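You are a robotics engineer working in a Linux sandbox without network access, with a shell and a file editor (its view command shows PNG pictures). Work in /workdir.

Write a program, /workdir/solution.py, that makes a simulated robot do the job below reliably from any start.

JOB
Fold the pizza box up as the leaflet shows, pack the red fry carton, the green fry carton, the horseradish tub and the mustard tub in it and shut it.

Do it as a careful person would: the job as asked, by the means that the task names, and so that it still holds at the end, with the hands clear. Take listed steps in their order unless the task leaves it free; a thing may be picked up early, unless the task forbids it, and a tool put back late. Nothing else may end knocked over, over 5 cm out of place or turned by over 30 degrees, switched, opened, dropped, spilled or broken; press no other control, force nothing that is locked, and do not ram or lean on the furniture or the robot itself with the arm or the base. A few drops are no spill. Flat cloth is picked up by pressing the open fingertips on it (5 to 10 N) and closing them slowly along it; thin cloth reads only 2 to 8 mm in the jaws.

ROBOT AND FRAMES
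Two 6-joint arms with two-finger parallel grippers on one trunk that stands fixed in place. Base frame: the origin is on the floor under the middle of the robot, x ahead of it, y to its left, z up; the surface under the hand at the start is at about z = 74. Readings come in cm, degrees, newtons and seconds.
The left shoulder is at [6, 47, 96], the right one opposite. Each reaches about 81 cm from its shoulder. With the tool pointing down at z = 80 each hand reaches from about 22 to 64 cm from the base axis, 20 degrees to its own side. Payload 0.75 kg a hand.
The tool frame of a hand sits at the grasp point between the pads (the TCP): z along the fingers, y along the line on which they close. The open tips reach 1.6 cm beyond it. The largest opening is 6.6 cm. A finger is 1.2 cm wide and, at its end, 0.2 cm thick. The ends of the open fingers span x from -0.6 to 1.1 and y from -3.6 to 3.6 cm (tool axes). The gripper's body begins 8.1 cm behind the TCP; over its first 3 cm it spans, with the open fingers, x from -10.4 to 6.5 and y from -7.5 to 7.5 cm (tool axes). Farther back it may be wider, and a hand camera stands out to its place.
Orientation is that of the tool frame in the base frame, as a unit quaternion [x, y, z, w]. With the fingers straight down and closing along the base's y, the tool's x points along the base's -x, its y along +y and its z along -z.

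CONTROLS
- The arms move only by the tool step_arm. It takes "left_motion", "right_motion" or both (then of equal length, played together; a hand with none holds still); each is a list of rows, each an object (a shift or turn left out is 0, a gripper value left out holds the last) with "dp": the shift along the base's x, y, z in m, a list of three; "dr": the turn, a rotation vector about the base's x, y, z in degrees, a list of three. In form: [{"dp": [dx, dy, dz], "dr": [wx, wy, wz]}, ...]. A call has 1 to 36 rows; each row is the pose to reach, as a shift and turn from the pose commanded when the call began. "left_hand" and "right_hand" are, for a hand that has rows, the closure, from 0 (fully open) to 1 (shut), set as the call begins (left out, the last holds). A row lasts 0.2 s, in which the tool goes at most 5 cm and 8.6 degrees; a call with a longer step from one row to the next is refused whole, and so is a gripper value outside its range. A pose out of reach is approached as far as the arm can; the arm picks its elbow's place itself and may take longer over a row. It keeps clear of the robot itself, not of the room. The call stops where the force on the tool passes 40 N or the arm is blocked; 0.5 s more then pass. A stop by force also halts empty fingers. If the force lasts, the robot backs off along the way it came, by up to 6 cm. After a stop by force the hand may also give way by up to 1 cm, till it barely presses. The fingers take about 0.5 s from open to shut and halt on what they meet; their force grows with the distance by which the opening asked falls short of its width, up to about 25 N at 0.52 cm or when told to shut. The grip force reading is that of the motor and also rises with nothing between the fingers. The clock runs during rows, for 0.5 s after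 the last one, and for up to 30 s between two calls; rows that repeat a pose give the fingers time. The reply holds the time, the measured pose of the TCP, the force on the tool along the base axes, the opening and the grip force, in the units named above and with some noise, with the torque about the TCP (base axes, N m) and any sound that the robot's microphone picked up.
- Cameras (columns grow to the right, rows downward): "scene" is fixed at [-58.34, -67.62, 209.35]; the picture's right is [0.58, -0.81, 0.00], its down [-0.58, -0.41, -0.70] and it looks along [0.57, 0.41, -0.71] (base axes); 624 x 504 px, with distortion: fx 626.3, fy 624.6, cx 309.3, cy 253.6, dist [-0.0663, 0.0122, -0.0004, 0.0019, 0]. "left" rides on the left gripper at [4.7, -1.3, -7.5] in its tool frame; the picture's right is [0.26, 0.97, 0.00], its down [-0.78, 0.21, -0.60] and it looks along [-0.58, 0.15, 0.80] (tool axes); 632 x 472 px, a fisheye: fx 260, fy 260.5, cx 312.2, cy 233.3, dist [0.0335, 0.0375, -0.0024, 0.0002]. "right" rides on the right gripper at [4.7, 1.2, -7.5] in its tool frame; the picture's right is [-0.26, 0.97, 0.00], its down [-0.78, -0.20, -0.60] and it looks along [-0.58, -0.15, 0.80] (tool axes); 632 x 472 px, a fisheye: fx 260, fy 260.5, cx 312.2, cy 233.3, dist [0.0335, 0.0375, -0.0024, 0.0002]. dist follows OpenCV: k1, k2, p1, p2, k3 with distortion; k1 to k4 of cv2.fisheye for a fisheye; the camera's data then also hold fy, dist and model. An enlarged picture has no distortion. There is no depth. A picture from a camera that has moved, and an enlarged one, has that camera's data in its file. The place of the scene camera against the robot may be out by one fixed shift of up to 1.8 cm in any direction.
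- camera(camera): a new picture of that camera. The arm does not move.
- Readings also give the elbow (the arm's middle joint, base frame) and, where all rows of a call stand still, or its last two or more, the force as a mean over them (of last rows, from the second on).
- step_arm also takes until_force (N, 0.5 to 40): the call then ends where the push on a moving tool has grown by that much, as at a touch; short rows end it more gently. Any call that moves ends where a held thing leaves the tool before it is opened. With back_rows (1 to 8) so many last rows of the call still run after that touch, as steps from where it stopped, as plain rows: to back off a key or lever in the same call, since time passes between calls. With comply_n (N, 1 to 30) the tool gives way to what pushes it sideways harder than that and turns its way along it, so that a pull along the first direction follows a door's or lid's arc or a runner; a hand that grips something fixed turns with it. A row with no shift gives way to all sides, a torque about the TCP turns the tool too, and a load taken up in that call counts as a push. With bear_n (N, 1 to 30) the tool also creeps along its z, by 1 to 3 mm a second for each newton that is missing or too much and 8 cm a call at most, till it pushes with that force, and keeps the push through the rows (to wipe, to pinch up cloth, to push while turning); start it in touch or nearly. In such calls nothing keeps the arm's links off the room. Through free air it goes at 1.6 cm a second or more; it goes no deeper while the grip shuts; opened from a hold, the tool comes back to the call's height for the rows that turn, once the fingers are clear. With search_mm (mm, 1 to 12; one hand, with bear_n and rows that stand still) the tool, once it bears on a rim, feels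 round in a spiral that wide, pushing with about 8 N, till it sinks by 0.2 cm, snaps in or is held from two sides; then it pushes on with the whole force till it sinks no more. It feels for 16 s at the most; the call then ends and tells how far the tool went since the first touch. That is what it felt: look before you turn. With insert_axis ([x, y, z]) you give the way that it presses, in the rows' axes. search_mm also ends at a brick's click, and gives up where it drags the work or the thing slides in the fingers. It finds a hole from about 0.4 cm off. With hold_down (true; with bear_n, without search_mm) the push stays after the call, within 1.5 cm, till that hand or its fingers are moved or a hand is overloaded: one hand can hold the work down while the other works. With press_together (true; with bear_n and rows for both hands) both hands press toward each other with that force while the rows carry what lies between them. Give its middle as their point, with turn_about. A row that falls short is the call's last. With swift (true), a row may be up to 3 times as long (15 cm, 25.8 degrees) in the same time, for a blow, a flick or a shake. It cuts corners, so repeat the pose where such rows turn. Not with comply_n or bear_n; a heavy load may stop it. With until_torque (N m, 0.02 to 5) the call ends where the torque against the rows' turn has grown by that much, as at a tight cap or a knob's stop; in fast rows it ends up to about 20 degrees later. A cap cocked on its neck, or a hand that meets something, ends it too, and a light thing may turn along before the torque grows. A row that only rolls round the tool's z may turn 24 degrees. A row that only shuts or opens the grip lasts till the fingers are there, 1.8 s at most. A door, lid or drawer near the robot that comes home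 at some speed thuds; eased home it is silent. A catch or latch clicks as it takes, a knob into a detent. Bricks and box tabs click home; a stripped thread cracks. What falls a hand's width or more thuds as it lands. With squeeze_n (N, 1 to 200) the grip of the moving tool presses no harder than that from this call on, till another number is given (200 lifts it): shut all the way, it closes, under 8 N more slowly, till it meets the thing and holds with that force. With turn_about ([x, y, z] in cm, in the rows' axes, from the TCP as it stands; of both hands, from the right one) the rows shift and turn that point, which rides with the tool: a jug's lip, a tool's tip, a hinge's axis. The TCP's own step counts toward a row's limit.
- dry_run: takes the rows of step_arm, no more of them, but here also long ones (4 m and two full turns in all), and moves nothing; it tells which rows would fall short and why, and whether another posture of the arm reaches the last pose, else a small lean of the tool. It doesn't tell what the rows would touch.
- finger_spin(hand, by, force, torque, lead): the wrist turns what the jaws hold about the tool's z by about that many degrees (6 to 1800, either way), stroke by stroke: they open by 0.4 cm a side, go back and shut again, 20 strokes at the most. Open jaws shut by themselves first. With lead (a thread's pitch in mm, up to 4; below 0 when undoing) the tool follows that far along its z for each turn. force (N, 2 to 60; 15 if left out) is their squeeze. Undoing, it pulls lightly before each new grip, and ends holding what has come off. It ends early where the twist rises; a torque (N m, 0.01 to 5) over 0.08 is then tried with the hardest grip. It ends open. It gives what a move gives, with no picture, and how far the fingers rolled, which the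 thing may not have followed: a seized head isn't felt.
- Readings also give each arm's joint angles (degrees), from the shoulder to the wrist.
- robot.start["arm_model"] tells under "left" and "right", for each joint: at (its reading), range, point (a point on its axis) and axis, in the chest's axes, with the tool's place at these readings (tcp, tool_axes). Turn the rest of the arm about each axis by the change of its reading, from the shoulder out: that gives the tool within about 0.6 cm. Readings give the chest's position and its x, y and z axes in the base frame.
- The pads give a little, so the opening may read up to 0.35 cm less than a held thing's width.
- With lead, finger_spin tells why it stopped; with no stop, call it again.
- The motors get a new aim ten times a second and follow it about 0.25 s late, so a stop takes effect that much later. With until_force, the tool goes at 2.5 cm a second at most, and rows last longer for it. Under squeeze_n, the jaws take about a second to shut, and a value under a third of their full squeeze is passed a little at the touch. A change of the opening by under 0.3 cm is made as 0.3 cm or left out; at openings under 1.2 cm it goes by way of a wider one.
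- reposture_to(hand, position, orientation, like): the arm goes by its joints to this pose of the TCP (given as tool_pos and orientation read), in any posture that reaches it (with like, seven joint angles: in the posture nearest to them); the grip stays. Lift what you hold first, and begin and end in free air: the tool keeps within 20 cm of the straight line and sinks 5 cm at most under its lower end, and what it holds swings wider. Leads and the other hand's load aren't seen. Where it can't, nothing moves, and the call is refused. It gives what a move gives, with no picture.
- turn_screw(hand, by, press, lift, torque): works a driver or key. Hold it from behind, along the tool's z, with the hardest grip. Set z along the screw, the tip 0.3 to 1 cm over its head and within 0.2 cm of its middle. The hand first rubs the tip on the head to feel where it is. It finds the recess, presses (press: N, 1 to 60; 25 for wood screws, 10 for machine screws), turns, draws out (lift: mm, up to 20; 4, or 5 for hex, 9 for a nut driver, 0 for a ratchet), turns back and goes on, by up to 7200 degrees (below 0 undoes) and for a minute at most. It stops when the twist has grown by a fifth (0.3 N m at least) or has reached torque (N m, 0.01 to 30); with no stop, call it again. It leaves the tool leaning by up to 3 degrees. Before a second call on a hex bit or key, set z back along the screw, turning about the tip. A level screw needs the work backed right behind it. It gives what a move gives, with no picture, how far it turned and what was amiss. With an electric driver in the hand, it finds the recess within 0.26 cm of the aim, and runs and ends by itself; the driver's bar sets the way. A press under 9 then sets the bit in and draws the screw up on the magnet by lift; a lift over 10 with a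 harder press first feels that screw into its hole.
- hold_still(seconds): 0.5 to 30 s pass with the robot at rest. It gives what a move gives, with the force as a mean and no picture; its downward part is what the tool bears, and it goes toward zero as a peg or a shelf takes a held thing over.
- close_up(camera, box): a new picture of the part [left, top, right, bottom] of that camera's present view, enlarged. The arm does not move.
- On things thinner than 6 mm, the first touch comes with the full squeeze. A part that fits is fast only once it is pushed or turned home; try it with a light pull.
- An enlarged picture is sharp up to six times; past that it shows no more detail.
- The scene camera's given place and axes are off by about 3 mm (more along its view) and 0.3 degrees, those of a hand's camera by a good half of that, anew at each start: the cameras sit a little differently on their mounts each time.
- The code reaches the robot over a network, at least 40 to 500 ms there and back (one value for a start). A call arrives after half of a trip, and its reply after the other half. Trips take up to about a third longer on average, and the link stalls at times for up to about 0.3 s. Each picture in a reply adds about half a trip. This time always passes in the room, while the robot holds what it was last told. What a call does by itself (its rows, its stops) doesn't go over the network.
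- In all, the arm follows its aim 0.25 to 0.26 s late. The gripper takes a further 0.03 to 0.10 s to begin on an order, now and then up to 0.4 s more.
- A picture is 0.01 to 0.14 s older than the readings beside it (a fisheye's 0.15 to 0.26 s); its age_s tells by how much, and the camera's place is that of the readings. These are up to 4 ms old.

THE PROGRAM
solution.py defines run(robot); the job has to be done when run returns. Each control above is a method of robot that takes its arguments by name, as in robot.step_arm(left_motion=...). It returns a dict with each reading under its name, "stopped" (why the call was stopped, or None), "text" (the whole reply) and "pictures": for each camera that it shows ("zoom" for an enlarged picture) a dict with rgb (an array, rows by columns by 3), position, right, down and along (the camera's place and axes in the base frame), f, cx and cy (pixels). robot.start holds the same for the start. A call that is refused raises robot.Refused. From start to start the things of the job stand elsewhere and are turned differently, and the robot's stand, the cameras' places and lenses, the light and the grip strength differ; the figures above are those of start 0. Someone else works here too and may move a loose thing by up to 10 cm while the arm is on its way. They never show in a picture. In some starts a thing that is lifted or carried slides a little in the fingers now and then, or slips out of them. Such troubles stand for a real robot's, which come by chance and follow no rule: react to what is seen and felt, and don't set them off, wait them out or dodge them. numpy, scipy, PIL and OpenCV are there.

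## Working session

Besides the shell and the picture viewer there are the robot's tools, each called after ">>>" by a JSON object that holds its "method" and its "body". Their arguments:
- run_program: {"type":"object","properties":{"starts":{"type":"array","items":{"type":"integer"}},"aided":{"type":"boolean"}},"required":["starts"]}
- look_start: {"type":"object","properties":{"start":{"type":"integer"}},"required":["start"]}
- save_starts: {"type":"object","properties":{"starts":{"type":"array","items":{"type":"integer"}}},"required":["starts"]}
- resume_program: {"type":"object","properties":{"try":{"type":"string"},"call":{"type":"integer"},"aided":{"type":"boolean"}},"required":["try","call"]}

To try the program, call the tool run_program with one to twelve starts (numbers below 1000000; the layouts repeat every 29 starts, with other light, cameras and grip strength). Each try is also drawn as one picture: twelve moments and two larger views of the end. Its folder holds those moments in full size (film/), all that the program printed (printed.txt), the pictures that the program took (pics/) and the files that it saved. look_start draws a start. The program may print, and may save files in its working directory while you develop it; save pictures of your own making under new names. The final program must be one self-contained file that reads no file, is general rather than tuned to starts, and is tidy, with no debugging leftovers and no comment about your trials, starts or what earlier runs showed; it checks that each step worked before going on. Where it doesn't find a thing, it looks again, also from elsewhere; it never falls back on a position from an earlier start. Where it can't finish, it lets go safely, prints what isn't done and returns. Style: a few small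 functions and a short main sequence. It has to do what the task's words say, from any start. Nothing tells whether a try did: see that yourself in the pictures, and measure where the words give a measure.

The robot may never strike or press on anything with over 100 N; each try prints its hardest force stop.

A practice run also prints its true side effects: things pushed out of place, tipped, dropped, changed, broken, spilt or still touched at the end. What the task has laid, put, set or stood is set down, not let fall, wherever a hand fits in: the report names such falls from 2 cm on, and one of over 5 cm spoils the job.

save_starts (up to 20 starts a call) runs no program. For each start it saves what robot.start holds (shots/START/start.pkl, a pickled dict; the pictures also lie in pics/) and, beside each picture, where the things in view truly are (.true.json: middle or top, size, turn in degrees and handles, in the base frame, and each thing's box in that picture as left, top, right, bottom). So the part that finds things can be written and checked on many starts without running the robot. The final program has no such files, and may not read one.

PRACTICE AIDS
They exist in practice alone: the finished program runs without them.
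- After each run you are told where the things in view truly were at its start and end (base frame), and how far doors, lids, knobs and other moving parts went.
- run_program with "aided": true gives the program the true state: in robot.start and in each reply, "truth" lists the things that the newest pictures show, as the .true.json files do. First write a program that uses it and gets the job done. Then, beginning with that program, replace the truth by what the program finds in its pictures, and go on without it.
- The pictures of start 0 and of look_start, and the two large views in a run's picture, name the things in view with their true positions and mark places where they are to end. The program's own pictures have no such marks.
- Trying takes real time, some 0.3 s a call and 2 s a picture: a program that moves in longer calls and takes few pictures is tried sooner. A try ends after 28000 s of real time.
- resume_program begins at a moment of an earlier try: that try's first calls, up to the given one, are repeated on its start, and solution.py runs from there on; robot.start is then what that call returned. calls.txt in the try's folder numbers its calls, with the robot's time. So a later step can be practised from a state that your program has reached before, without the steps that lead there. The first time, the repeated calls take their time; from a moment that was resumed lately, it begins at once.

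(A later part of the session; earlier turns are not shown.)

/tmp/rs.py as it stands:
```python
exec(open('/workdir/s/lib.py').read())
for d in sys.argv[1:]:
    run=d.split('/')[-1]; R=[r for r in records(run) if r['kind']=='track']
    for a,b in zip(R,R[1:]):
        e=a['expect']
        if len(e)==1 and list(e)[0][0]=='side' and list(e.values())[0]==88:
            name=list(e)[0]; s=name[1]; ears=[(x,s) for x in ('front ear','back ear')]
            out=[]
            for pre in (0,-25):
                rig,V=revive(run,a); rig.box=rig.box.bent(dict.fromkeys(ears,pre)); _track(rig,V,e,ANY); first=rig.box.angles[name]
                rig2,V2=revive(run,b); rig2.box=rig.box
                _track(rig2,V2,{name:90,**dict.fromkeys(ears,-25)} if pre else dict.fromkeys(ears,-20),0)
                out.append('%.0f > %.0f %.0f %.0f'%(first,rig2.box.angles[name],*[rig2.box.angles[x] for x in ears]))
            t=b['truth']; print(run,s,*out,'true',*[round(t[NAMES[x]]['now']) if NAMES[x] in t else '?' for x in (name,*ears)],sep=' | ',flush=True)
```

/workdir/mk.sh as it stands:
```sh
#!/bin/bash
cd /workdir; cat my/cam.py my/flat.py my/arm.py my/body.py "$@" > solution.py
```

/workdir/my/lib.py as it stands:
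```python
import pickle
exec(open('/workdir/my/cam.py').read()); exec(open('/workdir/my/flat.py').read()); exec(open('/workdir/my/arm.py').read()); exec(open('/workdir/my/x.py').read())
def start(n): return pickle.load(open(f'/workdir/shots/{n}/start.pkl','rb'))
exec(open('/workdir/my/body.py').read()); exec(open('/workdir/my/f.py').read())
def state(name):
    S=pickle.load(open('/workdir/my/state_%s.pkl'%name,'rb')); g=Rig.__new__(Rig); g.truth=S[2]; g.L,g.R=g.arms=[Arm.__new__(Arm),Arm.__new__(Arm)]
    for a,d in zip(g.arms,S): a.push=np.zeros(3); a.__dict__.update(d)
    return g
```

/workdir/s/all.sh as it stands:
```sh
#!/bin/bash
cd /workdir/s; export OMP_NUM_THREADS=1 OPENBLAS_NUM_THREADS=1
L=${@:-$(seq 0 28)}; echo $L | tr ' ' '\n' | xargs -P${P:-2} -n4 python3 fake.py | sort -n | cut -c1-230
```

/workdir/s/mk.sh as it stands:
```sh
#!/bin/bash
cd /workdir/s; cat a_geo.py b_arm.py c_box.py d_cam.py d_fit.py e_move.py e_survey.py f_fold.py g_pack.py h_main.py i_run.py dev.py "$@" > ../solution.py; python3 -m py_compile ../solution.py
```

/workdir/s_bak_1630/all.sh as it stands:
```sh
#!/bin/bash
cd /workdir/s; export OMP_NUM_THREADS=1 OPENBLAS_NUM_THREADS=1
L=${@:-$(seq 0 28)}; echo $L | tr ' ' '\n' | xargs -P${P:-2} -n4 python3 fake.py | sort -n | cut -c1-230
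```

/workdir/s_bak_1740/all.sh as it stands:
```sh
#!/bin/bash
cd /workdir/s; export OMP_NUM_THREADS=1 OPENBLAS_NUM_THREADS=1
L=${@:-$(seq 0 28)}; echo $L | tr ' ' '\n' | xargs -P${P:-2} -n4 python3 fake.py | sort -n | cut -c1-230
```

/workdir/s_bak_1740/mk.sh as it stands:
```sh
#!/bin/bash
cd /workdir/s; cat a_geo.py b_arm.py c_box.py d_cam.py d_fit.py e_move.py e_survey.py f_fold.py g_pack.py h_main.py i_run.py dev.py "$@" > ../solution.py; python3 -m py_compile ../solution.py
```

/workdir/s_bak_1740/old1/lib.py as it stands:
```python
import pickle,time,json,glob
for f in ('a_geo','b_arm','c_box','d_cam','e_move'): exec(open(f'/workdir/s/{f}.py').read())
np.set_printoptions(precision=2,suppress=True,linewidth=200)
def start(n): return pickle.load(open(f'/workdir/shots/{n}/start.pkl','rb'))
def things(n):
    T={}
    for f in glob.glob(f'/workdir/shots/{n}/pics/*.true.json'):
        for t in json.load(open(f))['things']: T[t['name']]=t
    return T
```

```bash
cd /workdir/s && sed -i 's|^for d in sys.argv|seek=lambda *a: 0\nfor d in sys.argv|; s|_track(rig,V,e,ANY); first|sh=_track(rig,V,e,ANY); first|; s|out.append(.%.0f > %.0f %.0f %.0f.%(first,|out.append("%.2f %.0f > %.0f %.0f %.0f"%(sh,first,|' /tmp/rs.py && export OMP_NUM_THREADS=1 && (python3 /tmp/rs.py /workdir/runs/084_* > /tmp/o1.txt 2>&1 & python3 /tmp/rs.py /workdir/runs/082_* > /tmp/o2.txt 2>&1; wait); cat /tmp/o1.txt /tmp/o2.txt
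```

```text
084_start100 | 1 | 0.89 87 > 87 -25 -23 | 0.87 88 > 92 -25 -24 | true | 90 | -25 | -25
084_start100 | -1 | 0.91 87 > 87 -11 -14 | 0.88 87 > 87 -11 -18 | true | 86 | -11 | -11
084_start101 | 1 | 0.80 86 > 86 -23 -20 | 0.83 91 > 91 -25 -25 | true | 91 | -25 | -25
084_start101 | -1 | 0.75 96 > 96 -39 -23 | 0.73 92 > 96 -40 -40 | true | 95 | -41 | -41
084_start106 | 1 | 0.82 89 > 89 -33 -20 | 0.83 88 > 94 -35 -25 | true | 94 | -37 | -37
084_start106 | -1 | 0.56 94 > 94 -39 -23 | 0.53 91 > 96 -39 -39 | true | 95 | -40 | -40
084_start108 | 1 | 0.64 87 > 87 -25 -25 | 0.76 90 > 91 -28 -26 | true | 91 | -28 | -28
084_start108 | -1 | 0.80 90 > 90 -24 -23 | 0.85 90 > 90 -24 -24 | true | 90 | -24 | -24
084_start109 | -1 | 0.90 87 > 87 -22 -20 | 0.91 91 > 91 -25 -25 | true | 91 | -26 | -26
084_start109 | 1 | 0.84 83 > 83 -14 -13 | 0.76 88 > 88 -14 -14 | true | 88 | -14 | -14
084_start113 | 1 | 0.83 87 > 87 -27 -20 | 0.93 90 > 91 -28 -25 | true | 91 | -28 | -28
084_start113 | -1 | 0.80 108 > 108 -25 -26 | 0.89 91 > 91 -25 -25 | true | 91 | -26 | -26
084_start87 | 1 | 0.88 87 > 87 -27 -20 | 0.90 89 > 92 -28 -25 | true | 92 | -29 | -29
084_start87 | -1 | 0.80 88 > 88 -28 -28 | 0.80 88 > 92 -29 -29 | true | 92 | -30 | -30
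084_start89 | 1 | 0.87 91 > 91 -25 -24 | 0.95 91 > 91 -25 -24 | true | 90 | -25 | -25
084_start89 | -1 | 0.83 89 > 89 -32 -32 | 0.80 89 > 94 -34 -33 | true | 93 | -34 | -34
084_start90 | 1 | 0.81 90 > 90 -24 -20 | 0.91 90 > 90 -24 -25 | true | 90 | -24 | -24
084_start90 | -1 | 0.80 83 > 83 -14 -11 | 0.70 87 > 87 -12 -11 | true | 86 | -11 | -11
084_start92 | 1 | 0.83 83 > 83 -18 -22 | 0.83 91 > 92 -27 -26 | true | 91 | -27 | -27
084_start92 | -1 | 0.82 86 > 86 -23 -23 | 0.92 90 > 90 -23 -24 | true | 90 | -23 | -23
084_start95 | -1 | 0.75 85 > 85 -17 -16 | 0.77 87 > 90 -19 -17 | true | 88 | -17 | -17
084_start95 | 1 | 0.77 84 > 84 -15 -15 | 0.65 85 > 85 -20 -17 | true | 84 | -1 | -1
084_start99 | 1 | 0.91 92 > 92 -31 -18 | 0.81 90 > 92 -31 -30 | true | 92 | -31 | -31
084_start99 | -1 | 0.87 87 > 87 -27 -25 | 0.91 87 > 91 -25 -25 | true | 90 | -25 | -25
082_start58 | 1 | 0.83 90 > 90 -32 -20 | 0.78 92 > 94 -34 -25 | true | 93 | -35 | -35
082_start58 | -1 | 0.77 84 > 84 -16 -18 | 0.77 89 > 88 -17 -18 | true | 88 | -17 | -17
082_start59 | 1 | 0.81 87 > 87 -26 -20 | 0.82 90 > 92 -28 -25 | true | 92 | -29 | -29
082_start59 | -1 | 0.78 95 > 95 -38 -37 | 0.77 90 > 94 -38 -37 | true | 94 | -38 | -38
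082_start60 | 1 | 0.84 89 > 89 -32 -21 | 0.84 91 > 93 -34 -25 | true | 93 | -34 | -34
082_start60 | -1 | 0.81 91 > 91 -25 -26 | 0.92 91 > 91 -25 -26 | true | 91 | -26 | -26
082_start62 | 1 | 0.86 93 > 93 -28 -28 | 0.94 90 > 91 -28 -27 | true | 91 | -28 | -28
082_start62 | -1 | 0.78 108 > 108 -33 -29 | 0.79 92 > 93 -33 -32 | true | 92 | -32 | -32
082_start63 | 1 | 0.88 89 > 89 -29 -20 | 0.84 91 > 94 -30 -25 | true | 92 | -30 | -30
082_start63 | -1 | 0.74 84 > 84 -16 -18 | 0.73 88 > 88 -13 -24 | true | 88 | -13 | -13
082_start65 | 1 | 0.80 86 > 86 -21 -20 | 0.84 92 > 91 -23 -25 | true | 90 | -24 | -24
082_start65 | -1 | 0.81 87 > 87 -14 -14 | 0.78 88 > 88 -14 -20 | true | 88 | -14 | -14
082_start66 | -1 | 0.79 88 > 88 -33 -31 | 0.81 90 > 93 -34 -34 | true | 93 | -34 | -34
082_start66 | 1 | 0.79 91 > 91 -25 -25 | 0.87 91 > 91 -25 -25 | true | 91 | -25 | -25
082_start68 | 1 | 0.93 88 > 88 -29 -20 | 0.92 92 > 92 -30 -25 | true | 92 | -30 | -30
082_start68 | -1 | 0.73 91 > 91 -24 -23 | 0.83 91 > 91 -24 -23 | true | 90 | -24 | -24
082_start75 | 1 | 0.84 89 > 89 -28 -20 | 0.81 90 > 93 -30 -25 | true | 92 | -30 | -30
082_start75 | -1 | 0.75 92 > 92 -29 -29 | 0.77 88 > 92 -29 -29 | true | 92 | -29 | -29
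082_start77 | 1 | 0.79 93 > 93 -32 -20 | 0.81 89 > 93 -32 -25 | true | 93 | -34 | -34
082_start77 | -1 | 0.72 86 > 86 -10 -19 | 0.72 86 > 86 -10 -24 | true | 86 | -10 | -10
082_start82 | 1 | 0.82 90 > 90 -21 -20 | 0.80 92 > 90 -22 -25 | true | 90 | -22 | -22
082_start82 | -1 | 0.74 83 > 83 -13 -18 | 0.71 87 > 87 -13 -24 | true | 87 | -13 | -13
```

```bash
cd /workdir/s && ./all.sh 3 8 13 19; ./mk.sh
```

```text
3 edge 22.5 ok 702s 240 calls ['red22', 'gre12', 'hor11'] cpu 34
8 edge 27.5 ok 730s 249 calls ['red27', 'red46', 'gre12'] cpu 40
13 edge 32.5 ok 690s 239 calls ['red15', 'gre11', 'mus4'] cpu 35
19 edge 32.5 ok 720s 252 calls ['red6', 'hor3', 'gre7', 'mus6'] cpu 40
```

>>> {"method": "run_program", "body": {"starts": [129,135,142,132,144,134,141,128,121,138,140,123], "aided": true}}

```text
start 129: the program ran to its end; ended at 1231 s after 692 calls; force stops 1, the hardest at 40 N; side effects: none; picture: runs/085_start129/film.png
truly, at the start (base frame, cm): pizza box middle [46.8, 12.2, 74.1], turned 171.0 degrees; red fry carton middle [43.5, -29.1, 75.2], turned 83.0 degrees; pizza box inside top [46.8, 12.0, 74.3], turned 171.0 degrees; green fry carton middle [69.4, -28.6, 75.2], turned -107.0 degrees; horseradish tub middle [46.9, 40.8, 75.3], turned -55.0 degrees; mustard tub middle [64.1, 49.0, 75.3], turned 19.0 degrees; pizza box inner wall middle [49.5, 30.2, 74.1], turned to -0.0 degrees (shut 90.0, open 0.0); pizza box wall top middle [49.1, 27.3, 74.1], turned to -0.0 degrees (shut 90.0, open 0.0); pizza box right front ear middle [36.9, 26.0, 74.1], turned to -0.0 degrees (shut 90.0, open 0.0); pizza box front wall middle [48.6, 24.3, 74.1], turned to -0.0 degrees (shut 90.0, open 0.0); pizza box right side middle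 [35.1, 13.9, 74.1], turned to -0.0 degrees (shut 90.0, open 0.0); pizza box left front ear middle [60.3, 22.5, 74.1], turned to -0.0 degrees (shut 90.0, open 0.0); pizza box right lid wing middle [32.5, -10.4, 74.1], turned to 0.0 degrees (shut 90.0, open 0.0); pizza box right back ear middle [33.3, 1.8, 74.1], turned to 0.0 degrees (shut 90.0, open 0.0); pizza box lid middle [43.2, -11.7, 74.1], turned to 0.0 degrees (shut 90.0, open 0.0); pizza box left side middle [58.5, 10.4, 74.1], turned to 0.0 degrees (shut 90.0, open 0.0)
truly, at the end (base frame, cm): pizza box middle [40.7, 1.5, 74.1], turned -178.0 degrees; pizza box inside top [40.7, 1.3, 74.3], turned -178.0 degrees; blue peg tin middle [52.0, -46.0, 75.5], turned -90.0 degrees; pizza box wall top middle [40.4, 10.9, 79.5], turned to 80.9 degrees (shut 90.0, open 0.0); pizza box front wall middle [40.4, 11.2, 76.8], turned to 89.5 degrees (shut 90.0, open 0.0); pizza box inner wall middle [40.4, 10.5, 76.9], turned to 98.2 degrees (shut 90.0, open 0.0); pizza box right back ear middle [34.7, -8.0, 76.8], turned to 89.6 degrees (shut 90.0, open 0.0); clothes peg middle [51.0, -55.5, 74.5], turned -90.0 degrees; breaded fry middle [47.3, 61.7, 75.3], turned -93.0 degrees; pizza box back wall middle [40.9, -8.2, 76.8], turned to 87.8 degrees (shut 90.0, open 0.0); breaded fry middle [47.3, 66.9, 75.3], turned -89.0 degrees; pizza box right side middle [31.5, 1.3, 76.8], turned to 89.6 degrees (shut 90.0, open 0.0); pizza box right lid wing middle [32.3, 0.9, 77.0], turned to 97.5 degrees (shut 90.0, open 0.0); pizza box lid middle [40.7, 0.8, 79.1], turned to 94.3 degrees (shut 90.0, open 0.0)
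truly, parts that move: pizza box inner wall turns from 90 (shut) to 0 (open) degrees: -0 at the start, -0 to 109.8 on the way, 98.2 at the end; pizza box wall top turns from 90 (shut) to 0 (open) degrees: -0 at the start, -0.1 to 97.6 on the way, 80.9 at the end; pizza box right front ear turns from 90 (shut) to 0 (open) degrees: -0 at the start, -49.7 to 153.5 on the way, 89.6 at the end; pizza box front wall turns from 90 (shut) to 0 (open) degrees: -0 at the start, -0.2 to 90.5 on the way, 89.5 at the end; pizza box right side turns from 90 (shut) to 0 (open) degrees: -0 at the start, -0 to 152.2 on the way, 89.6 at the end; pizza box left front ear turns from 90 (shut) to 0 (open) degrees: -0 at the start, -28.8 to 149.5 on the way, 89.6 at the end; pizza box right lid wing turns from 90 (shut) to 0 (open) degrees: 0 at the start, -0.2 to 172 on the way, 97.5 at the end; pizza box right back ear turns from 90 (shut) to 0 (open) degrees: 0 at the start, -49.7 to 172 on the way, 89.6 at the end

start 135: the program ran to its end; ended at 1020 s after 581 calls; force stops 0; side effects: none; picture: runs/085_start135/film.png
truly, at the start (base frame, cm): pizza box middle [48.8, 16.5, 74.1], turned 164.0 degrees; red fry carton middle [48.6, -32.0, 75.2], turned -95.0 degrees; pizza box inside top [48.7, 16.4, 74.3], turned 164.0 degrees; green fry carton middle [64.4, -31.5, 75.2], turned 50.0 degrees; horseradish tub middle [40.2, 39.2, 75.3], turned 136.0 degrees; mustard tub middle [65.9, 42.2, 75.3], turned 142.0 degrees; pizza box right front ear middle [40.7, 31.5, 74.1], turned to -0.0 degrees (shut 90.0, open 0.0); pizza box front wall middle [52.1, 28.4, 74.1], turned to -0.0 degrees (shut 90.0, open 0.0); pizza box wall top middle [52.9, 31.3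, 74.1], turned to -0.0 degrees (shut 90.0, open 0.0); pizza box right side middle [37.4, 19.7, 74.1], turned to 0.0 degrees (shut 90.0, open 0.0); pizza box right lid wing middle [31.8, -4.2, 74.1], turned to 0.0 degrees (shut 90.0, open 0.0); pizza box inner wall middle [53.7, 34.1, 74.1], turned to -0.0 degrees (shut 90.0, open 0.0); pizza box lid middle [42.3, -6.7, 74.1], turned to 0.0 degrees (shut 90.0, open 0.0); pizza box lid flap middle [39.3, -17.6, 74.1], turned to 0.0 degrees (shut 90.0, open 0.0); pizza box right back ear middle [34.1, 7.9, 74.1], turned to 0.0 degrees (shut 90.0, open 0.0); pizza box back wall middle [45.5, 4.7, 74.1], turned to -0.0 degrees (shut 90.0, open 0.0)
truly, at the end (base frame, cm): pizza box middle [39.1, 3.2, 74.1], turned -175.0 degrees; red fry carton middle [39.7, -0.6, 75.5], turned -85.0 degrees; pizza box inside top [39.1, 3.0, 74.3], turned -175.0 degrees; green fry carton middle [64.4, -31.5, 75.2], turned 50.0 degrees; horseradish tub middle [38.4, 41.4, 75.3], turned 167.0 degrees; mustard tub middle [65.9, 42.2, 75.3], turned 142.0 degrees; pizza box lid flap middle [41.6, -26.2, 88.8], turned to 63.8 degrees (shut 90.0, open 0.0); pizza box right lid wing middle [32.5, -18.6, 83.8], turned to 98.5 degrees (shut 90.0, open 0.0); pizza box lid middle [40.9, -18.6, 81.8], turned to -1.7 degrees (shut 90.0, open 0.0); pizza box wall top middle [38.3, 12.5, 79.5], turned to 80.0 degrees (shut 90.0, open 0.0); pizza box left lid wing middle [49.2, -17.1, 83.8], turned to 98.5 degrees (shut 90.0, open 0.0); pizza box front wall middle [38.3, 12.8, 76.8], turned to 89.6 degrees (shut 90.0, open 0.0); pizza box inner wall middle [38.3, 12.1, 77.0], turned to 99.1 degrees (shut 90.0, open 0.0); breaded fry middle [47.3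, 56.7, 75.3], turned -93.0 degrees; blue peg tin middle [52.0, -51.0, 75.5], turned -90.0 degrees; breaded fry middle [47.3, 61.9, 75.3], turned -89.0 degrees
truly, parts that move: pizza box right front ear turns from 90 (shut) to 0 (open) degrees: -0 at the start, -69.1 to 150 on the way, 89.6 at the end; pizza box front wall turns from 90 (shut) to 0 (open) degrees: -0 at the start, -0.3 to 90.5 on the way, 89.6 at the end; pizza box wall top turns from 90 (shut) to 0 (open) degrees: -0 at the start, -0 to 96.9 on the way, 80 at the end; pizza box right side turns from 90 (shut) to 0 (open) degrees: 0 at the start, 0 to 158 on the way, 88.8 at the end; pizza box right lid wing turns from 90 (shut) to 0 (open) degrees: 0 at the start, -0.5 to 172 on the way, 98.5 at the end; pizza box inner wall turns from 90 (shut) to 0 (open) degrees: -0 at the start, -0 to 110.6 on the way, 99.1 at the end; pizza box lid turns from 90 (shut) to 0 (open) degrees: 0 at the start, -8 to 0.8 on the way, -1.7 at the end; pizza box lid flap turns from 90 (shut) to 0 (open) degrees: 0 at the start, -14.3 to 115 on the way, 63.8 at the end
Stopped: the work does not stay in its place. Not done: pack red fry carton, pack green fry carton, pack horseradish tub, pack mustard tub, shut lid

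start 142: the program ran to its end; ended at 1205 s after 604 calls; force stops 0; side effects: none; picture: runs/085_start142/film.png
truly, at the start (base frame, cm): pizza box middle [50.2, 28.3, 74.1], turned 168.0 degrees; red fry carton middle [40.7, -23.5, 75.2], turned -37.0 degrees; pizza box inside top [50.1, 28.1, 74.3], turned 168.0 degrees; green fry carton middle [60.0, -25.6, 75.2], turned -115.0 degrees; horseradish tub middle [32.7, 37.6, 75.3], turned -126.0 degrees; mustard tub middle [34.3, 54.8, 75.3], turned -59.0 degrees; pizza box right front ear middle [41.1, 42.7, 74.1], turned to -0.0 degrees (shut 90.0, open 0.0); pizza box right side middle [38.6, 30.7, 74.1], turned to 0.0 degrees (shut 90.0, open 0.0); pizza box front wall middle [52.7, 40.4, 74.1], turned to -0.0 degrees (shut 90.0, open 0.0); pizza box wall top middle [53.3, 43.3, 74.1], turned to -0.0 degrees (shut 90.0, open 0.0); pizza box inner wall middle [53.9, 46.2, 74.1], turned to -0.0 degrees (shut 90.0, open 0.0); pizza box right lid wing middle [34.6, 6.5, 74.1], turned to 0.0 degrees (shut 90.0, open 0.0); pizza box lid flap middle [42.9, -6.4, 74.1], turned to 0.0 degrees (shut 90.0, open 0.0); pizza box right back ear middle [36.1, 18.7, 74.1], turned to 0.0 degrees (shut 90.0, open 0.0); pizza box lid middle [45.2, 4.7, 74.1], turned to 0.0 degrees (shut 90.0, open 0.0); pizza box left front ear middle [64.2, 37.9, 74.1], turned to -0.0 degrees (shut 90.0, open 0.0)
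truly, at the end (base frame, cm): pizza box middle [35.6, 4.0, 74.1], turned -175.0 degrees; pizza box inside top [35.6, 3.8, 74.3], turned -175.0 degrees; blue peg tin middle [47.0, -41.0, 75.5], turned -90.0 degrees; pizza box wall top middle [34.8, 13.3, 79.5], turned to 80.6 degrees (shut 90.0, open 0.0); clothes peg middle [46.0, -50.5, 74.5], turned -90.0 degrees; pizza box front wall middle [34.7, 13.6, 76.8], turned to 89.5 degrees (shut 90.0, open 0.0); pizza box inner wall middle [34.8, 12.9, 77.0], turned to 98.6 degrees (shut 90.0, open 0.0); pizza box lid flap middle [34.8, 12.4, 76.6], turned to 85.5 degrees (shut 90.0, open 0.0); pizza box right back ear middle [30.3, -5.9, 76.8], turned to 89.8 degrees (shut 90.0, open 0.0); breaded fry middle [42.3, 66.7, 75.3], turned -93.0 degrees; pizza box back wall middle [36.5, -5.8, 76.8], turned to 87.8 degrees (shut 90.0, open 0.0); pizza box lid middle [35.7, 3.3, 79.1], turned to 94.3 degrees (shut 90.0, open 0.0); pizza box right side middle [26.5, 3.1, 76.8], turned to 89.6 degrees (shut 90.0, open 0.0); pizza box right lid wing middle [27.3, 2.7, 77.0], turned to 97.2 degrees (shut 90.0, open 0.0); breaded fry middle [42.3, 71.9, 75.3], turned -89.0 degrees; pizza box left side middle [44.8, 4.8, 76.8], turned to 89.6 degrees (shut 90.0, open 0.0)
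truly, parts that move: pizza box right front ear turns from 90 (shut) to 0 (open) degrees: -0 at the start, -56.9 to 154.9 on the way, 89.6 at the end; pizza box right side turns from 90 (shut) to 0 (open) degrees: 0 at the start, 0 to 154.2 on the way, 89.6 at the end; pizza box front wall turns from 90 (shut) to 0 (open) degrees: -0 at the start, -0.2 to 90.6 on the way, 89.5 at the end; pizza box wall top turns from 90 (shut) to 0 (open) degrees: -0 at the start, -0 to 96.7 on the way, 80.6 at the end; pizza box inner wall turns from 90 (shut) to 0 (open) degrees: -0 at the start, -0 to 109.9 on the way, 98.6 at the end; pizza box right lid wing turns from 90 (shut) to 0 (open) degrees: 0 at the start, -0.1 to 172 on the way, 97.2 at the end; pizza box lid flap turns from 90 (shut) to 0 (open) degrees: 0 at the start, -17.6 to 115.3 on the way, 85.5 at the end; pizza box right back ear turns from 90 (shut) to 0 (open) degrees: 0 at the start, -56.9 to 172 on the way, 89.8 at the end

start 132: the program ran to its end; ended at 1109 s after 607 calls; force stops 0; side effects: none; picture: runs/085_start132/film.png
truly, at the start (base frame, cm): pizza box middle [47.6, 21.5, 74.1], turned -170.0 degrees; red fry carton middle [38.8, -31.7, 75.2], turned 160.0 degrees; pizza box inside top [47.6, 21.4, 74.3], turned -170.0 degrees; green fry carton middle [63.5, -25.6, 75.2], turned -92.0 degrees; horseradish tub middle [43.5, 48.3, 75.3], turned -44.0 degrees; mustard tub middle [60.5, 47.0, 75.3], turned -104.0 degrees; pizza box right lid wing middle [41.1, -4.4, 74.1], turned to 0.0 degrees (shut 90.0, open 0.0); pizza box right back ear middle [38.0, 7.5, 74.1], turned to 0.0 degrees (shut 90.0, open 0.0); pizza box lid middle [51.7, -2.2, 74.1],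 turned to 0.0 degrees (shut 90.0, open 0.0); pizza box right front ear middle [33.9, 31.6, 74.1], turned to -0.0 degrees (shut 90.0, open 0.0); pizza box front wall middle [45.5, 33.7, 74.1], turned to -0.0 degrees (shut 90.0, open 0.0); pizza box lid flap middle [53.6, -13.4, 74.1], turned to 0.0 degrees (shut 90.0, open 0.0); pizza box right side middle [35.9, 19.5, 74.1], turned to 0.0 degrees (shut 90.0, open 0.0); pizza box wall top middle [45.0, 36.6, 74.1], turned to -0.0 degrees (shut 90.0, open 0.0); pizza box back wall middle [49.7, 9.4, 74.1], turned to -0.0 degrees (shut 90.0, open 0.0); pizza box inner wall middle [44.5, 39.5, 74.1], turned to -0.0 degrees (shut 90.0, open 0.0)
truly, at the end (base frame, cm): pizza box middle [35.4, 3.7, 74.1], turned -173.0 degrees; pizza box inside top [35.5, 3.5, 74.3], turned -173.0 degrees; blue peg tin middle [47.0, -46.0, 75.5], turned -90.0 degrees; pizza box wall top middle [34.3, 13.0, 79.5], turned to 80.5 degrees (shut 90.0, open 0.0); pizza box front wall middle [34.3, 13.3, 76.8], turned to 89.5 degrees (shut 90.0, open 0.0); pizza box inner wall middle [34.4, 12.6, 77.0], turned to 98.6 degrees (shut 90.0, open 0.0); clothes peg middle [46.0, -55.5, 74.5], turned -90.0 degrees; breaded fry middle [42.3, 61.7, 75.3], turned -93.0 degrees; pizza box right back ear middle [30.3, -6.3, 76.8], turned to 89.8 degrees (shut 90.0, open 0.0); breaded fry middle [42.3, 66.9, 75.3], turned -89.0 degrees; pizza box back wall middle [36.6, -6.0, 76.8], turned to 87.8 degrees (shut 90.0, open 0.0); pizza box lid middle [35.5, 3.0, 79.1], turned to 94.3 degrees (shut 90.0, open 0.0); pizza box right side middle [26.3, 2.6, 76.8], turned to 89.6 degrees (shut 90.0, open 0.0); pizza box right lid wing middle [27.1, 2.3, 77.0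], turned to 98.0 degrees (shut 90.0, open 0.0); pizza box left back ear middle [42.7, -4.8, 76.8], turned to 89.8 degrees (shut 90.0, open 0.0); pizza box left side middle [44.5, 4.8, 76.8], turned to 89.6 degrees (shut 90.0, open 0.0)
truly, parts that move: pizza box right lid wing turns from 90 (shut) to 0 (open) degrees: 0 at the start, 0 to 172 on the way, 98 at the end; pizza box right back ear turns from 90 (shut) to 0 (open) degrees: 0 at the start, -46.1 to 172 on the way, 89.8 at the end; pizza box lid turns from 90 (shut) to 0 (open) degrees: 0 at the start, -7.3 to 94.3 on the way, 94.3 at the end; pizza box right front ear turns from 90 (shut) to 0 (open) degrees: -0 at the start, -46.1 to 155.2 on the way, 89.6 at the end; pizza box front wall turns from 90 (shut) to 0 (open) degrees: -0 at the start, -0.2 to 90.5 on the way, 89.5 at the end; pizza box lid flap turns from 90 (shut) to 0 (open) degrees: 0 at the start, -15.5 to 114.9 on the way, 85.6 at the end; pizza box right side turns from 90 (shut) to 0 (open) degrees: 0 at the start, 0 to 151.2 on the way, 89.6 at the end; pizza box wall top turns from 90 (shut) to 0 (open) degrees: -0 at the start, -0 to 96 on the way, 80.5 at the end

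start 144: the program ran to its end; ended at 1168 s after 607 calls; force stops 0; side effects: none; picture: runs/085_start144/film.png
truly, at the start (base frame, cm): pizza box middle [47.3, 15.4, 74.1], turned -177.0 degrees; red fry carton middle [34.5, -25.9, 75.2], turned -176.0 degrees; pizza box inside top [47.3, 15.2, 74.3], turned -177.0 degrees; green fry carton middle [63.9, -30.1, 75.2], turned -131.0 degrees; horseradish tub middle [45.5, 42.0, 75.3], turned -28.0 degrees; mustard tub middle [73.0, 40.5, 75.3], turned -66.0 degrees; pizza box inner wall middle [46.4, 33.6, 74.1], turned to -0.0 degrees (shut 90.0, open 0.0); pizza box wall top middle [46.6, 30.7, 74.1], turned to -0.0 degrees (shut 90.0, open 0.0); pizza box front wall middle [46.7, 27.7, 74.1], turned to -0.0 degrees (shut 90.0, open 0.0); pizza box right lid wing middle [37.6, -9.5, 74.1], turned to 0.0 degrees (shut 90.0, open 0.0); pizza box left front ear middle [58.5, 28.2, 74.1], turned to -0.0 degrees (shut 90.0, open 0.0); pizza box right front ear middle [34.9, 27.1, 74.1], turned to -0.0 degrees (shut 90.0, open 0.0); pizza box right back ear middle [36.0, 2.6, 74.1], turned to 0.0 degrees (shut 90.0, open 0.0); pizza box lid middle [48.4, -8.7, 74.1], turned to 0.0 degrees (shut 90.0, open 0.0); pizza box left side middle [59.1, 16.0, 74.1], turned to 0.0 degrees (shut 90.0, open 0.0); pizza box back wall middle [47.8, 3.1, 74.1], turned to -0.0 degrees (shut 90.0, open 0.0)
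truly, at the end (base frame, cm): pizza box middle [36.0, 4.6, 74.1], turned -172.0 degrees; pizza box inside top [36.1, 4.4, 74.3], turned -172.0 degrees; pizza box wall top middle [34.7, 13.9, 79.5], turned to 81.3 degrees (shut 90.0, open 0.0); breaded fry middle [42.3, 56.7, 75.3], turned -93.0 degrees; pizza box front wall middle [34.7, 14.2, 76.8], turned to 89.5 degrees (shut 90.0, open 0.0); blue peg tin middle [47.0, -51.0, 75.5], turned -90.0 degrees; pizza box lid flap middle [34.8, 13.0, 78.1], turned to 89.8 degrees (shut 90.0, open 0.0); pizza box inner wall middle [34.8, 13.5, 76.9], turned to 97.9 degrees (shut 90.0, open 0.0); breaded fry middle [42.3, 61.9, 75.3], turned -89.0 degrees; clothes peg middle [46.0, -60.5, 74.5], turned -90.0 degrees; pizza box right back ear middle [31.1, -5.4, 76.9], turned to 92.9 degrees (shut 90.0, open 0.0); breaded fry middle [42.3, 67.1, 75.3], turned -92.0 degrees; pizza box lid middle [36.1, 3.9, 79.9], turned to 89.4 degrees (shut 90.0, open 0.0); pizza box back wall middle [37.4, -5.1, 76.8], turned to 87.8 degrees (shut 90.0, open 0.0); pizza box right lid wing middle [27.8, 3.2, 77.8], turned to 98.8 degrees (shut 90.0, open 0.0); breaded fry middle [55.7, 56.7, 75.3], turned -89.0 degrees
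truly, parts that move: pizza box inner wall turns from 90 (shut) to 0 (open) degrees: -0 at the start, -0.1 to 110.5 on the way, 97.9 at the end; pizza box wall top turns from 90 (shut) to 0 (open) degrees: -0 at the start, -0.1 to 96.5 on the way, 81.3 at the end; pizza box front wall turns from 90 (shut) to 0 (open) degrees: -0 at the start, -0.2 to 90.5 on the way, 89.5 at the end; pizza box right lid wing turns from 90 (shut) to 0 (open) degrees: 0 at the start, -0.1 to 172 on the way, 98.8 at the end; pizza box left front ear turns from 90 (shut) to 0 (open) degrees: -0 at the start, -29.5 to 153.6 on the way, 89.6 at the end; pizza box right front ear turns from 90 (shut) to 0 (open) degrees: -0 at the start, -53.9 to 154.5 on the way, 89.6 at the end; pizza box right back ear turns from 90 (shut) to 0 (open) degrees: 0 at the start, -53.9 to 172 on the way, 92.9 at the end; pizza box lid turns from 90 (shut) to 0 (open) degrees: 0 at the start, -10.3 to 89.4 on the way, 89.4 at the end

start 134: the program ran to its end; ended at 1216 s after 604 calls; force stops 0; side effects: none; picture: runs/085_start134/film.png
truly, at the start (base frame, cm): pizza box middle [49.1, 20.7, 74.1], turned 165.0 degrees; red fry carton middle [44.9, -29.5, 75.2], turned 64.0 degrees; pizza box inside top [49.1, 20.6, 74.3], turned 165.0 degrees; green fry carton middle [59.1, -28.2, 75.2], turned 139.0 degrees; horseradish tub middle [47.8, 50.2, 75.3], turned -128.0 degrees; mustard tub middle [35.4, 41.0, 75.3], turned -158.0 degrees; pizza box wall top middle [53.0, 35.5, 74.1], turned to -0.0 degrees (shut 90.0, open 0.0); pizza box front wall middle [52.2, 32.6, 74.1], turned to -0.0 degrees (shut 90.0, open 0.0); pizza box right front ear middle [40.8, 35.6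, 74.1], turned to -0.0 degrees (shut 90.0, open 0.0); pizza box inner wall middle [53.7, 38.4, 74.1], turned to -0.0 degrees (shut 90.0, open 0.0); pizza box right lid wing middle [32.5, -0.2, 74.1], turned to 0.0 degrees (shut 90.0, open 0.0); pizza box right side middle [37.7, 23.7, 74.1], turned to 0.0 degrees (shut 90.0, open 0.0); pizza box left front ear middle [63.6, 29.6, 74.1], turned to -0.0 degrees (shut 90.0, open 0.0); pizza box right back ear middle [34.6, 11.9, 74.1], turned to 0.0 degrees (shut 90.0, open 0.0); pizza box lid middle [43.0, -2.6, 74.1], turned to 0.0 degrees (shut 90.0, open 0.0); pizza box lid flap middle [40.1, -13.6, 74.1], turned to 0.0 degrees (shut 90.0, open 0.0)
truly, at the end (base frame, cm): pizza box middle [35.7, 3.2, 74.1], turned -172.0 degrees; pizza box inside top [35.7, 3.0, 74.3], turned -172.0 degrees; blue peg tin middle [47.0, -46.0, 75.5], turned -90.0 degrees; pizza box wall top middle [34.4, 12.5, 79.5], turned to 80.0 degrees (shut 90.0, open 0.0); pizza box front wall middle [34.4, 12.8, 76.8], turned to 89.6 degrees (shut 90.0, open 0.0); pizza box lid flap middle [34.5, 11.7, 77.6], turned to 89.1 degrees (shut 90.0, open 0.0); pizza box inner wall middle [34.5, 12.1, 77.0], turned to 99.1 degrees (shut 90.0, open 0.0); clothes peg middle [46.0, -55.5, 74.5], turned -90.0 degrees; breaded fry middle [42.3, 61.7, 75.3], turned -93.0 degrees; pizza box right back ear middle [30.7, -6.9, 76.8], turned to 89.5 degrees (shut 90.0, open 0.0); pizza box back wall middle [37.0, -6.4, 76.8], turned to 88.3 degrees (shut 90.0, open 0.0); breaded fry middle [42.3, 66.9, 75.3], turned -89.0 degrees; pizza box lid middle [35.7, 2.6, 79.6], turned to 90.6 degrees (shut 90.0, open 0.0); pizza box right lid wing middle [27.4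, 1.8, 77.6], turned to 98.7 degrees (shut 90.0, open 0.0); pizza box right side middle [26.6, 2.0, 76.8], turned to 89.2 degrees (shut 90.0, open 0.0); pizza box left back ear middle [43.1, -5.2, 76.8], turned to 89.5 degrees (shut 90.0, open 0.0)
truly, parts that move: pizza box wall top turns from 90 (shut) to 0 (open) degrees: -0 at the start, -0.1 to 95.2 on the way, 80 at the end; pizza box front wall turns from 90 (shut) to 0 (open) degrees: -0 at the start, -0.2 to 90.5 on the way, 89.6 at the end; pizza box right front ear turns from 90 (shut) to 0 (open) degrees: -0 at the start, -37.1 to 154.6 on the way, 89.6 at the end; pizza box inner wall turns from 90 (shut) to 0 (open) degrees: -0 at the start, -0 to 110.3 on the way, 99.1 at the end; pizza box right lid wing turns from 90 (shut) to 0 (open) degrees: 0 at the start, -0.3 to 172 on the way, 98.7 at the end; pizza box right side turns from 90 (shut) to 0 (open) degrees: 0 at the start, 0 to 148.9 on the way, 89.2 at the end; pizza box left front ear turns from 90 (shut) to 0 (open) degrees: -0 at the start, -49.3 to 151 on the way, 89.6 at the end; pizza box right back ear turns from 90 (shut) to 0 (open) degrees: 0 at the start, -37 to 172 on the way, 89.5 at the end

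start 141: the program ran to its end; ended at 1207 s after 609 calls; force stops 1, the hardest at 40 N; side effects: none; picture: runs/085_start141/film.png
truly, at the start (base frame, cm): pizza box middle [49.3, 20.1, 74.1], turned 177.0 degrees; red fry carton middle [36.4, -27.7, 75.2], turned 134.0 degrees; pizza box inside top [49.3, 20.0, 74.3], turned 177.0 degrees; green fry carton middle [59.5, -25.7, 75.2], turned -178.0 degrees; horseradish tub middle [37.5, 51.4, 75.3], turned 24.0 degrees; mustard tub middle [55.2, 47.5, 75.3], turned -26.0 degrees; pizza box right lid wing middle [37.1, -3.6, 74.1], turned to 0.0 degrees (shut 90.0, open 0.0); pizza box right back ear middle [36.8, 8.6, 74.1], turned to 0.0 degrees (shut 90.0, open 0.0); pizza box lid middle [47.9, -3.9, 74.1], turned to 0.0 degrees (shut 90.0, open 0.0); pizza box back wall middle [48.6, 7.8, 74.1], turned to -0.0 degrees (shut 90.0, open 0.0); pizza box lid flap middle [47.2, -15.3, 74.1], turned to 0.0 degrees (shut 90.0, open 0.0); pizza box right side middle [37.5, 20.9, 74.1], turned to 0.0 degrees (shut 90.0, open 0.0); pizza box right front ear middle [38.3, 33.1, 74.1], turned to -0.0 degrees (shut 90.0, open 0.0); pizza box front wall middle [50.1, 32.5, 74.1], turned to -0.0 degrees (shut 90.0, open 0.0); pizza box left lid wing middle [58.6, -4.9, 74.1], turned to 0.0 degrees (shut 90.0, open 0.0); pizza box wall top middle [50.3, 35.4, 74.1], turned to -0.0 degrees (shut 90.0, open 0.0)
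truly, at the end (base frame, cm): pizza box middle [36.8, 2.7, 74.1], turned -174.0 degrees; pizza box inside top [36.8, 2.5, 74.3], turned -174.0 degrees; blue peg tin middle [42.0, -46.0, 75.5], turned -90.0 degrees; clothes peg middle [41.0, -55.5, 74.5], turned -90.0 degrees; pizza box wall top middle [35.9, 12.0, 79.5], turned to 81.7 degrees (shut 90.0, open 0.0); breaded fry middle [37.3, 61.7, 75.3], turned -93.0 degrees; pizza box front wall middle [35.9, 12.3, 76.8], turned to 89.5 degrees (shut 90.0, open 0.0); pizza box inner wall middle [35.9, 11.6, 76.9], turned to 97.4 degrees (shut 90.0, open 0.0); pizza box lid flap middle [36.0, 11.2, 76.6], turned to 85.5 degrees (shut 90.0, open 0.0); breaded fry middle [37.3, 66.9, 75.3], turned -89.0 degrees; pizza box right back ear middle [31.5, -7.2, 76.8], turned to 89.5 degrees (shut 90.0, open 0.0); pizza box back wall middle [37.7, -7.0, 76.8], turned to 87.8 degrees (shut 90.0, open 0.0); breaded fry middle [50.7, 61.7, 75.3], turned -89.0 degrees; pizza box lid middle [36.9, 2.0, 79.1], turned to 94.3 degrees (shut 90.0, open 0.0); pizza box right side middle [27.7, 1.8, 76.8], turned to 89.6 degrees (shut 90.0, open 0.0); breaded fry middle [37.3, 72.1, 75.3], turned -92.0 degrees
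truly, parts that move: pizza box right lid wing turns from 90 (shut) to 0 (open) degrees: 0 at the start, -0.3 to 172 on the way, 97.7 at the end; pizza box right back ear turns from 90 (shut) to 0 (open) degrees: 0 at the start, -49.3 to 172 on the way, 89.5 at the end; pizza box lid turns from 90 (shut) to 0 (open) degrees: 0 at the start, -7.4 to 94.3 on the way, 94.3 at the end; pizza box back wall turns from 90 (shut) to 0 (open) degrees: -0 at the start, -0 to 90.8 on the way, 87.8 at the end; pizza box lid flap turns from 90 (shut) to 0 (open) degrees: 0 at the start, -20 to 113.7 on the way, 85.5 at the end; pizza box right side turns from 90 (shut) to 0 (open) degrees: 0 at the start, 0 to 152 on the way, 89.6 at the end; pizza box right front ear turns from 90 (shut) to 0 (open) degrees: -0 at the start, -49.3 to 153.5 on the way, 89.6 at the end; pizza box front wall turns from 90 (shut) to 0 (open) degrees: -0 at the start, -0.2 to 90.5 on the way, 89.5 at the end

start 128: the program ran to its end; ended at 1215 s after 671 calls; force stops 0; side effects: none; picture: runs/085_start128/film.png
truly, at the start (base frame, cm): pizza box middle [32.7, 16.4, 74.1], turned -169.0 degrees; red fry carton middle [29.1, -25.0, 75.2], turned -156.0 degrees; pizza box inside top [32.7, 16.2, 74.3], turned -169.0 degrees; green fry carton middle [52.4, -21.5, 75.2], turned 24.0 degrees; horseradish tub middle [44.3, 47.4, 75.3], turned 135.0 degrees; mustard tub middle [32.2, 43.5, 75.3], turned -103.0 degrees; pizza box lid middle [37.4, -7.3, 74.1], turned to 0.0 degrees (shut 90.0, open 0.0); pizza box back wall middle [35.1, 4.3, 74.1], turned to -0.0 degrees (shut 90.0, open 0.0); pizza box right lid wing middle [26.9, -9.7, 74.1], turned to 0.0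 degrees (shut 90.0, open 0.0); pizza box right back ear middle [23.5, 2.0, 74.1], turned to 0.0 degrees (shut 90.0, open 0.0); pizza box left lid wing middle [48.1, -5.5, 74.1], turned to 0.0 degrees (shut 90.0, open 0.0); pizza box left back ear middle [46.7, 6.7, 74.1], turned to 0.0 degrees (shut 90.0, open 0.0); pizza box lid flap middle [39.7, -18.4, 74.1], turned to 0.0 degrees (shut 90.0, open 0.0); pizza box left front ear middle [41.8, 30.7, 74.1], turned to -0.0 degrees (shut 90.0, open 0.0); pizza box right side middle [21.1, 14.1, 74.1], turned to 0.0 degrees (shut 90.0, open 0.0); pizza box inner wall middle [29.1, 34.3, 74.1], turned to -0.0 degrees (shut 90.0, open 0.0)
truly, at the end (base frame, cm): pizza box middle [35.7, 3.5, 74.1], turned -171.0 degrees; pizza box inside top [35.7, 3.3, 74.3], turned -171.0 degrees; blue peg tin middle [37.0, -41.0, 75.5], turned -90.0 degrees; clothes peg middle [36.0, -50.5, 74.5], turned -90.0 degrees; pizza box wall top middle [34.3, 12.8, 79.5], turned to 80.5 degrees (shut 90.0, open 0.0); pizza box front wall middle [34.2, 13.1, 76.8], turned to 89.5 degrees (shut 90.0, open 0.0); pizza box inner wall middle [34.4, 12.4, 77.0], turned to 98.6 degrees (shut 90.0, open 0.0); breaded fry middle [32.3, 66.7, 75.3], turned -93.0 degrees; pizza box right back ear middle [30.9, -6.6, 76.8], turned to 89.6 degrees (shut 90.0, open 0.0); red napkin middle [58.1, -47.4, 75.8], its own corners [[59.9, -48.1, 74.8], [63.3, -55.4, 75.0], [56.0, -58.9, 74.1], [48.0, -37.2, 74.1]], 33% lying open; pizza box back wall middle [37.1, -6.1, 76.8], turned to 87.8 degrees (shut 90.0, open 0.0); pizza box lid middle [35.8, 2.8, 79.1], turned to 94.3 degrees (shut 90.0, open 0.0); breaded fry middle [32.3, 71.9, 75.3], turned -89.0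 degrees; breaded fry middle [45.7, 66.7, 75.3], turned -89.0 degrees; pizza box right side middle [26.6, 2.2, 76.8], turned to 89.6 degrees (shut 90.0, open 0.0); pizza box right lid wing middle [27.4, 1.8, 77.0], turned to 97.7 degrees (shut 90.0, open 0.0)
truly, parts that move: pizza box lid turns from 90 (shut) to 0 (open) degrees: 0 at the start, -12.6 to 94.3 on the way, 94.3 at the end; pizza box back wall turns from 90 (shut) to 0 (open) degrees: -0 at the start, -0 to 90.5 on the way, 87.8 at the end; pizza box right lid wing turns from 90 (shut) to 0 (open) degrees: 0 at the start, 0 to 172 on the way, 97.7 at the end; pizza box right back ear turns from 90 (shut) to 0 (open) degrees: 0 at the start, -55.7 to 172 on the way, 89.6 at the end; pizza box left lid wing turns from 90 (shut) to 0 (open) degrees: 0 at the start, -0.4 to 172 on the way, 97.8 at the end; pizza box left back ear turns from 90 (shut) to 0 (open) degrees: 0 at the start, -59.4 to 172 on the way, 89.6 at the end; pizza box lid flap turns from 90 (shut) to 0 (open) degrees: 0 at the start, -19.2 to 114.9 on the way, 85.5 at the end; pizza box left front ear turns from 90 (shut) to 0 (open) degrees: -0 at the start, -59.4 to 151.7 on the way, 89.6 at the end

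start 121: the program ran to its end; ended at 1132 s after 625 calls; force stops 0; side effects: none; picture: runs/085_start121/film.png
truly, at the start (base frame, cm): pizza box middle [41.1, 10.1, 74.1], turned -168.0 degrees; red fry carton middle [51.9, -34.3, 75.2], turned -29.0 degrees; pizza box inside top [41.2, 9.9, 74.3], turned -168.0 degrees; green fry carton middle [68.0, -22.2, 75.2], turned 116.0 degrees; horseradish tub middle [34.0, 35.9, 75.3], turned -116.0 degrees; mustard tub middle [47.6, 41.4, 75.3], turned 103.0 degrees; pizza box inner wall middle [37.4, 27.9, 74.1], turned to -0.0 degrees (shut 90.0, open 0.0); pizza box wall top middle [38.0, 25.1, 74.1], turned to -0.0 degrees (shut 90.0, open 0.0); pizza box front wall middle [38.6, 22.1, 74.1], turned to -0.0 degrees (shut 90.0, open 0.0); pizza box left front ear middle [50.2, 24.5, 74.1], turned to -0.0 degrees (shut 90.0, open 0.0); pizza box right back ear middle [32.1, -4.3, 74.1], turned to 0.0 degrees (shut 90.0, open 0.0); pizza box right lid wing middle [35.6, -16.1, 74.1], turned to 0.0 degrees (shut 90.0, open 0.0); pizza box right front ear middle [27.1, 19.6, 74.1], turned to -0.0 degrees (shut 90.0, open 0.0); pizza box right side middle [29.6, 7.6, 74.1], turned to 0.0 degrees (shut 90.0, open 0.0); pizza box left side middle [52.7, 12.5, 74.1], turned to 0.0 degrees (shut 90.0, open 0.0); pizza box back wall middle [43.7, -2.0, 74.1], turned to -0.0 degrees (shut 90.0, open 0.0)
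truly, at the end (base frame, cm): pizza box middle [36.1, 4.1, 74.1], turned -175.0 degrees; pizza box inside top [36.1, 3.9, 74.3], turned -175.0 degrees; pizza box wall top middle [35.2, 13.4, 79.5], turned to 80.8 degrees (shut 90.0, open 0.0); breaded fry middle [42.3, 56.7, 75.3], turned -93.0 degrees; blue peg tin middle [47.0, -51.0, 75.5], turned -90.0 degrees; pizza box front wall middle [35.2, 13.7, 76.8], turned to 89.5 degrees (shut 90.0, open 0.0); pizza box inner wall middle [35.3, 13.0, 76.9], turned to 98.3 degrees (shut 90.0, open 0.0); pizza box lid flap middle [35.3, 12.6, 76.6], turned to 85.6 degrees (shut 90.0, open 0.0); breaded fry middle [42.3, 61.9, 75.3], turned -89.0 degrees; clothes peg middle [46.0, -60.5, 74.5], turned -90.0 degrees; pizza box right back ear middle [30.7, -5.8, 76.8], turned to 89.8 degrees (shut 90.0, open 0.0); breaded fry middle [42.3, 67.1, 75.3], turned -92.0 degrees; pizza box back wall middle [37.0, -5.6, 76.8], turned to 87.8 degrees (shut 90.0, open 0.0); pizza box lid middle [36.1, 3.4, 79.1], turned to 94.3 degrees (shut 90.0, open 0.0); pizza box right side middle [27.0, 3.3, 76.8], turned to 89.6 degrees (shut 90.0, open 0.0); pizza box right lid wing middle [27.7, 2.9, 77.0], turned to 97.8 degrees (shut 90.0, open 0.0)
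truly, parts that move: pizza box inner wall turns from 90 (shut) to 0 (open) degrees: -0 at the start, -0 to 109.4 on the way, 98.3 at the end; pizza box wall top turns from 90 (shut) to 0 (open) degrees: -0 at the start, -0 to 96.9 on the way, 80.8 at the end; pizza box front wall turns from 90 (shut) to 0 (open) degrees: -0 at the start, -0.2 to 90.5 on the way, 89.5 at the end; pizza box left front ear turns from 90 (shut) to 0 (open) degrees: -0 at the start, -68.9 to 150.1 on the way, 89.6 at the end; pizza box right back ear turns from 90 (shut) to 0 (open) degrees: 0 at the start, -54.2 to 172 on the way, 89.8 at the end; pizza box right lid wing turns from 90 (shut) to 0 (open) degrees: 0 at the start, 0 to 172 on the way, 97.8 at the end; pizza box right front ear turns from 90 (shut) to 0 (open) degrees: -0 at the start, -54.2 to 152.3 on the way, 90.8 at the end; pizza box right side turns from 90 (shut) to 0 (open) degrees: 0 at the start, 0 to 153.4 on the way, 89.6 at the end

start 138: the program ran to its end; ended at 1297 s after 629 calls; force stops 0; side effects: none; picture: runs/085_start138/film.png
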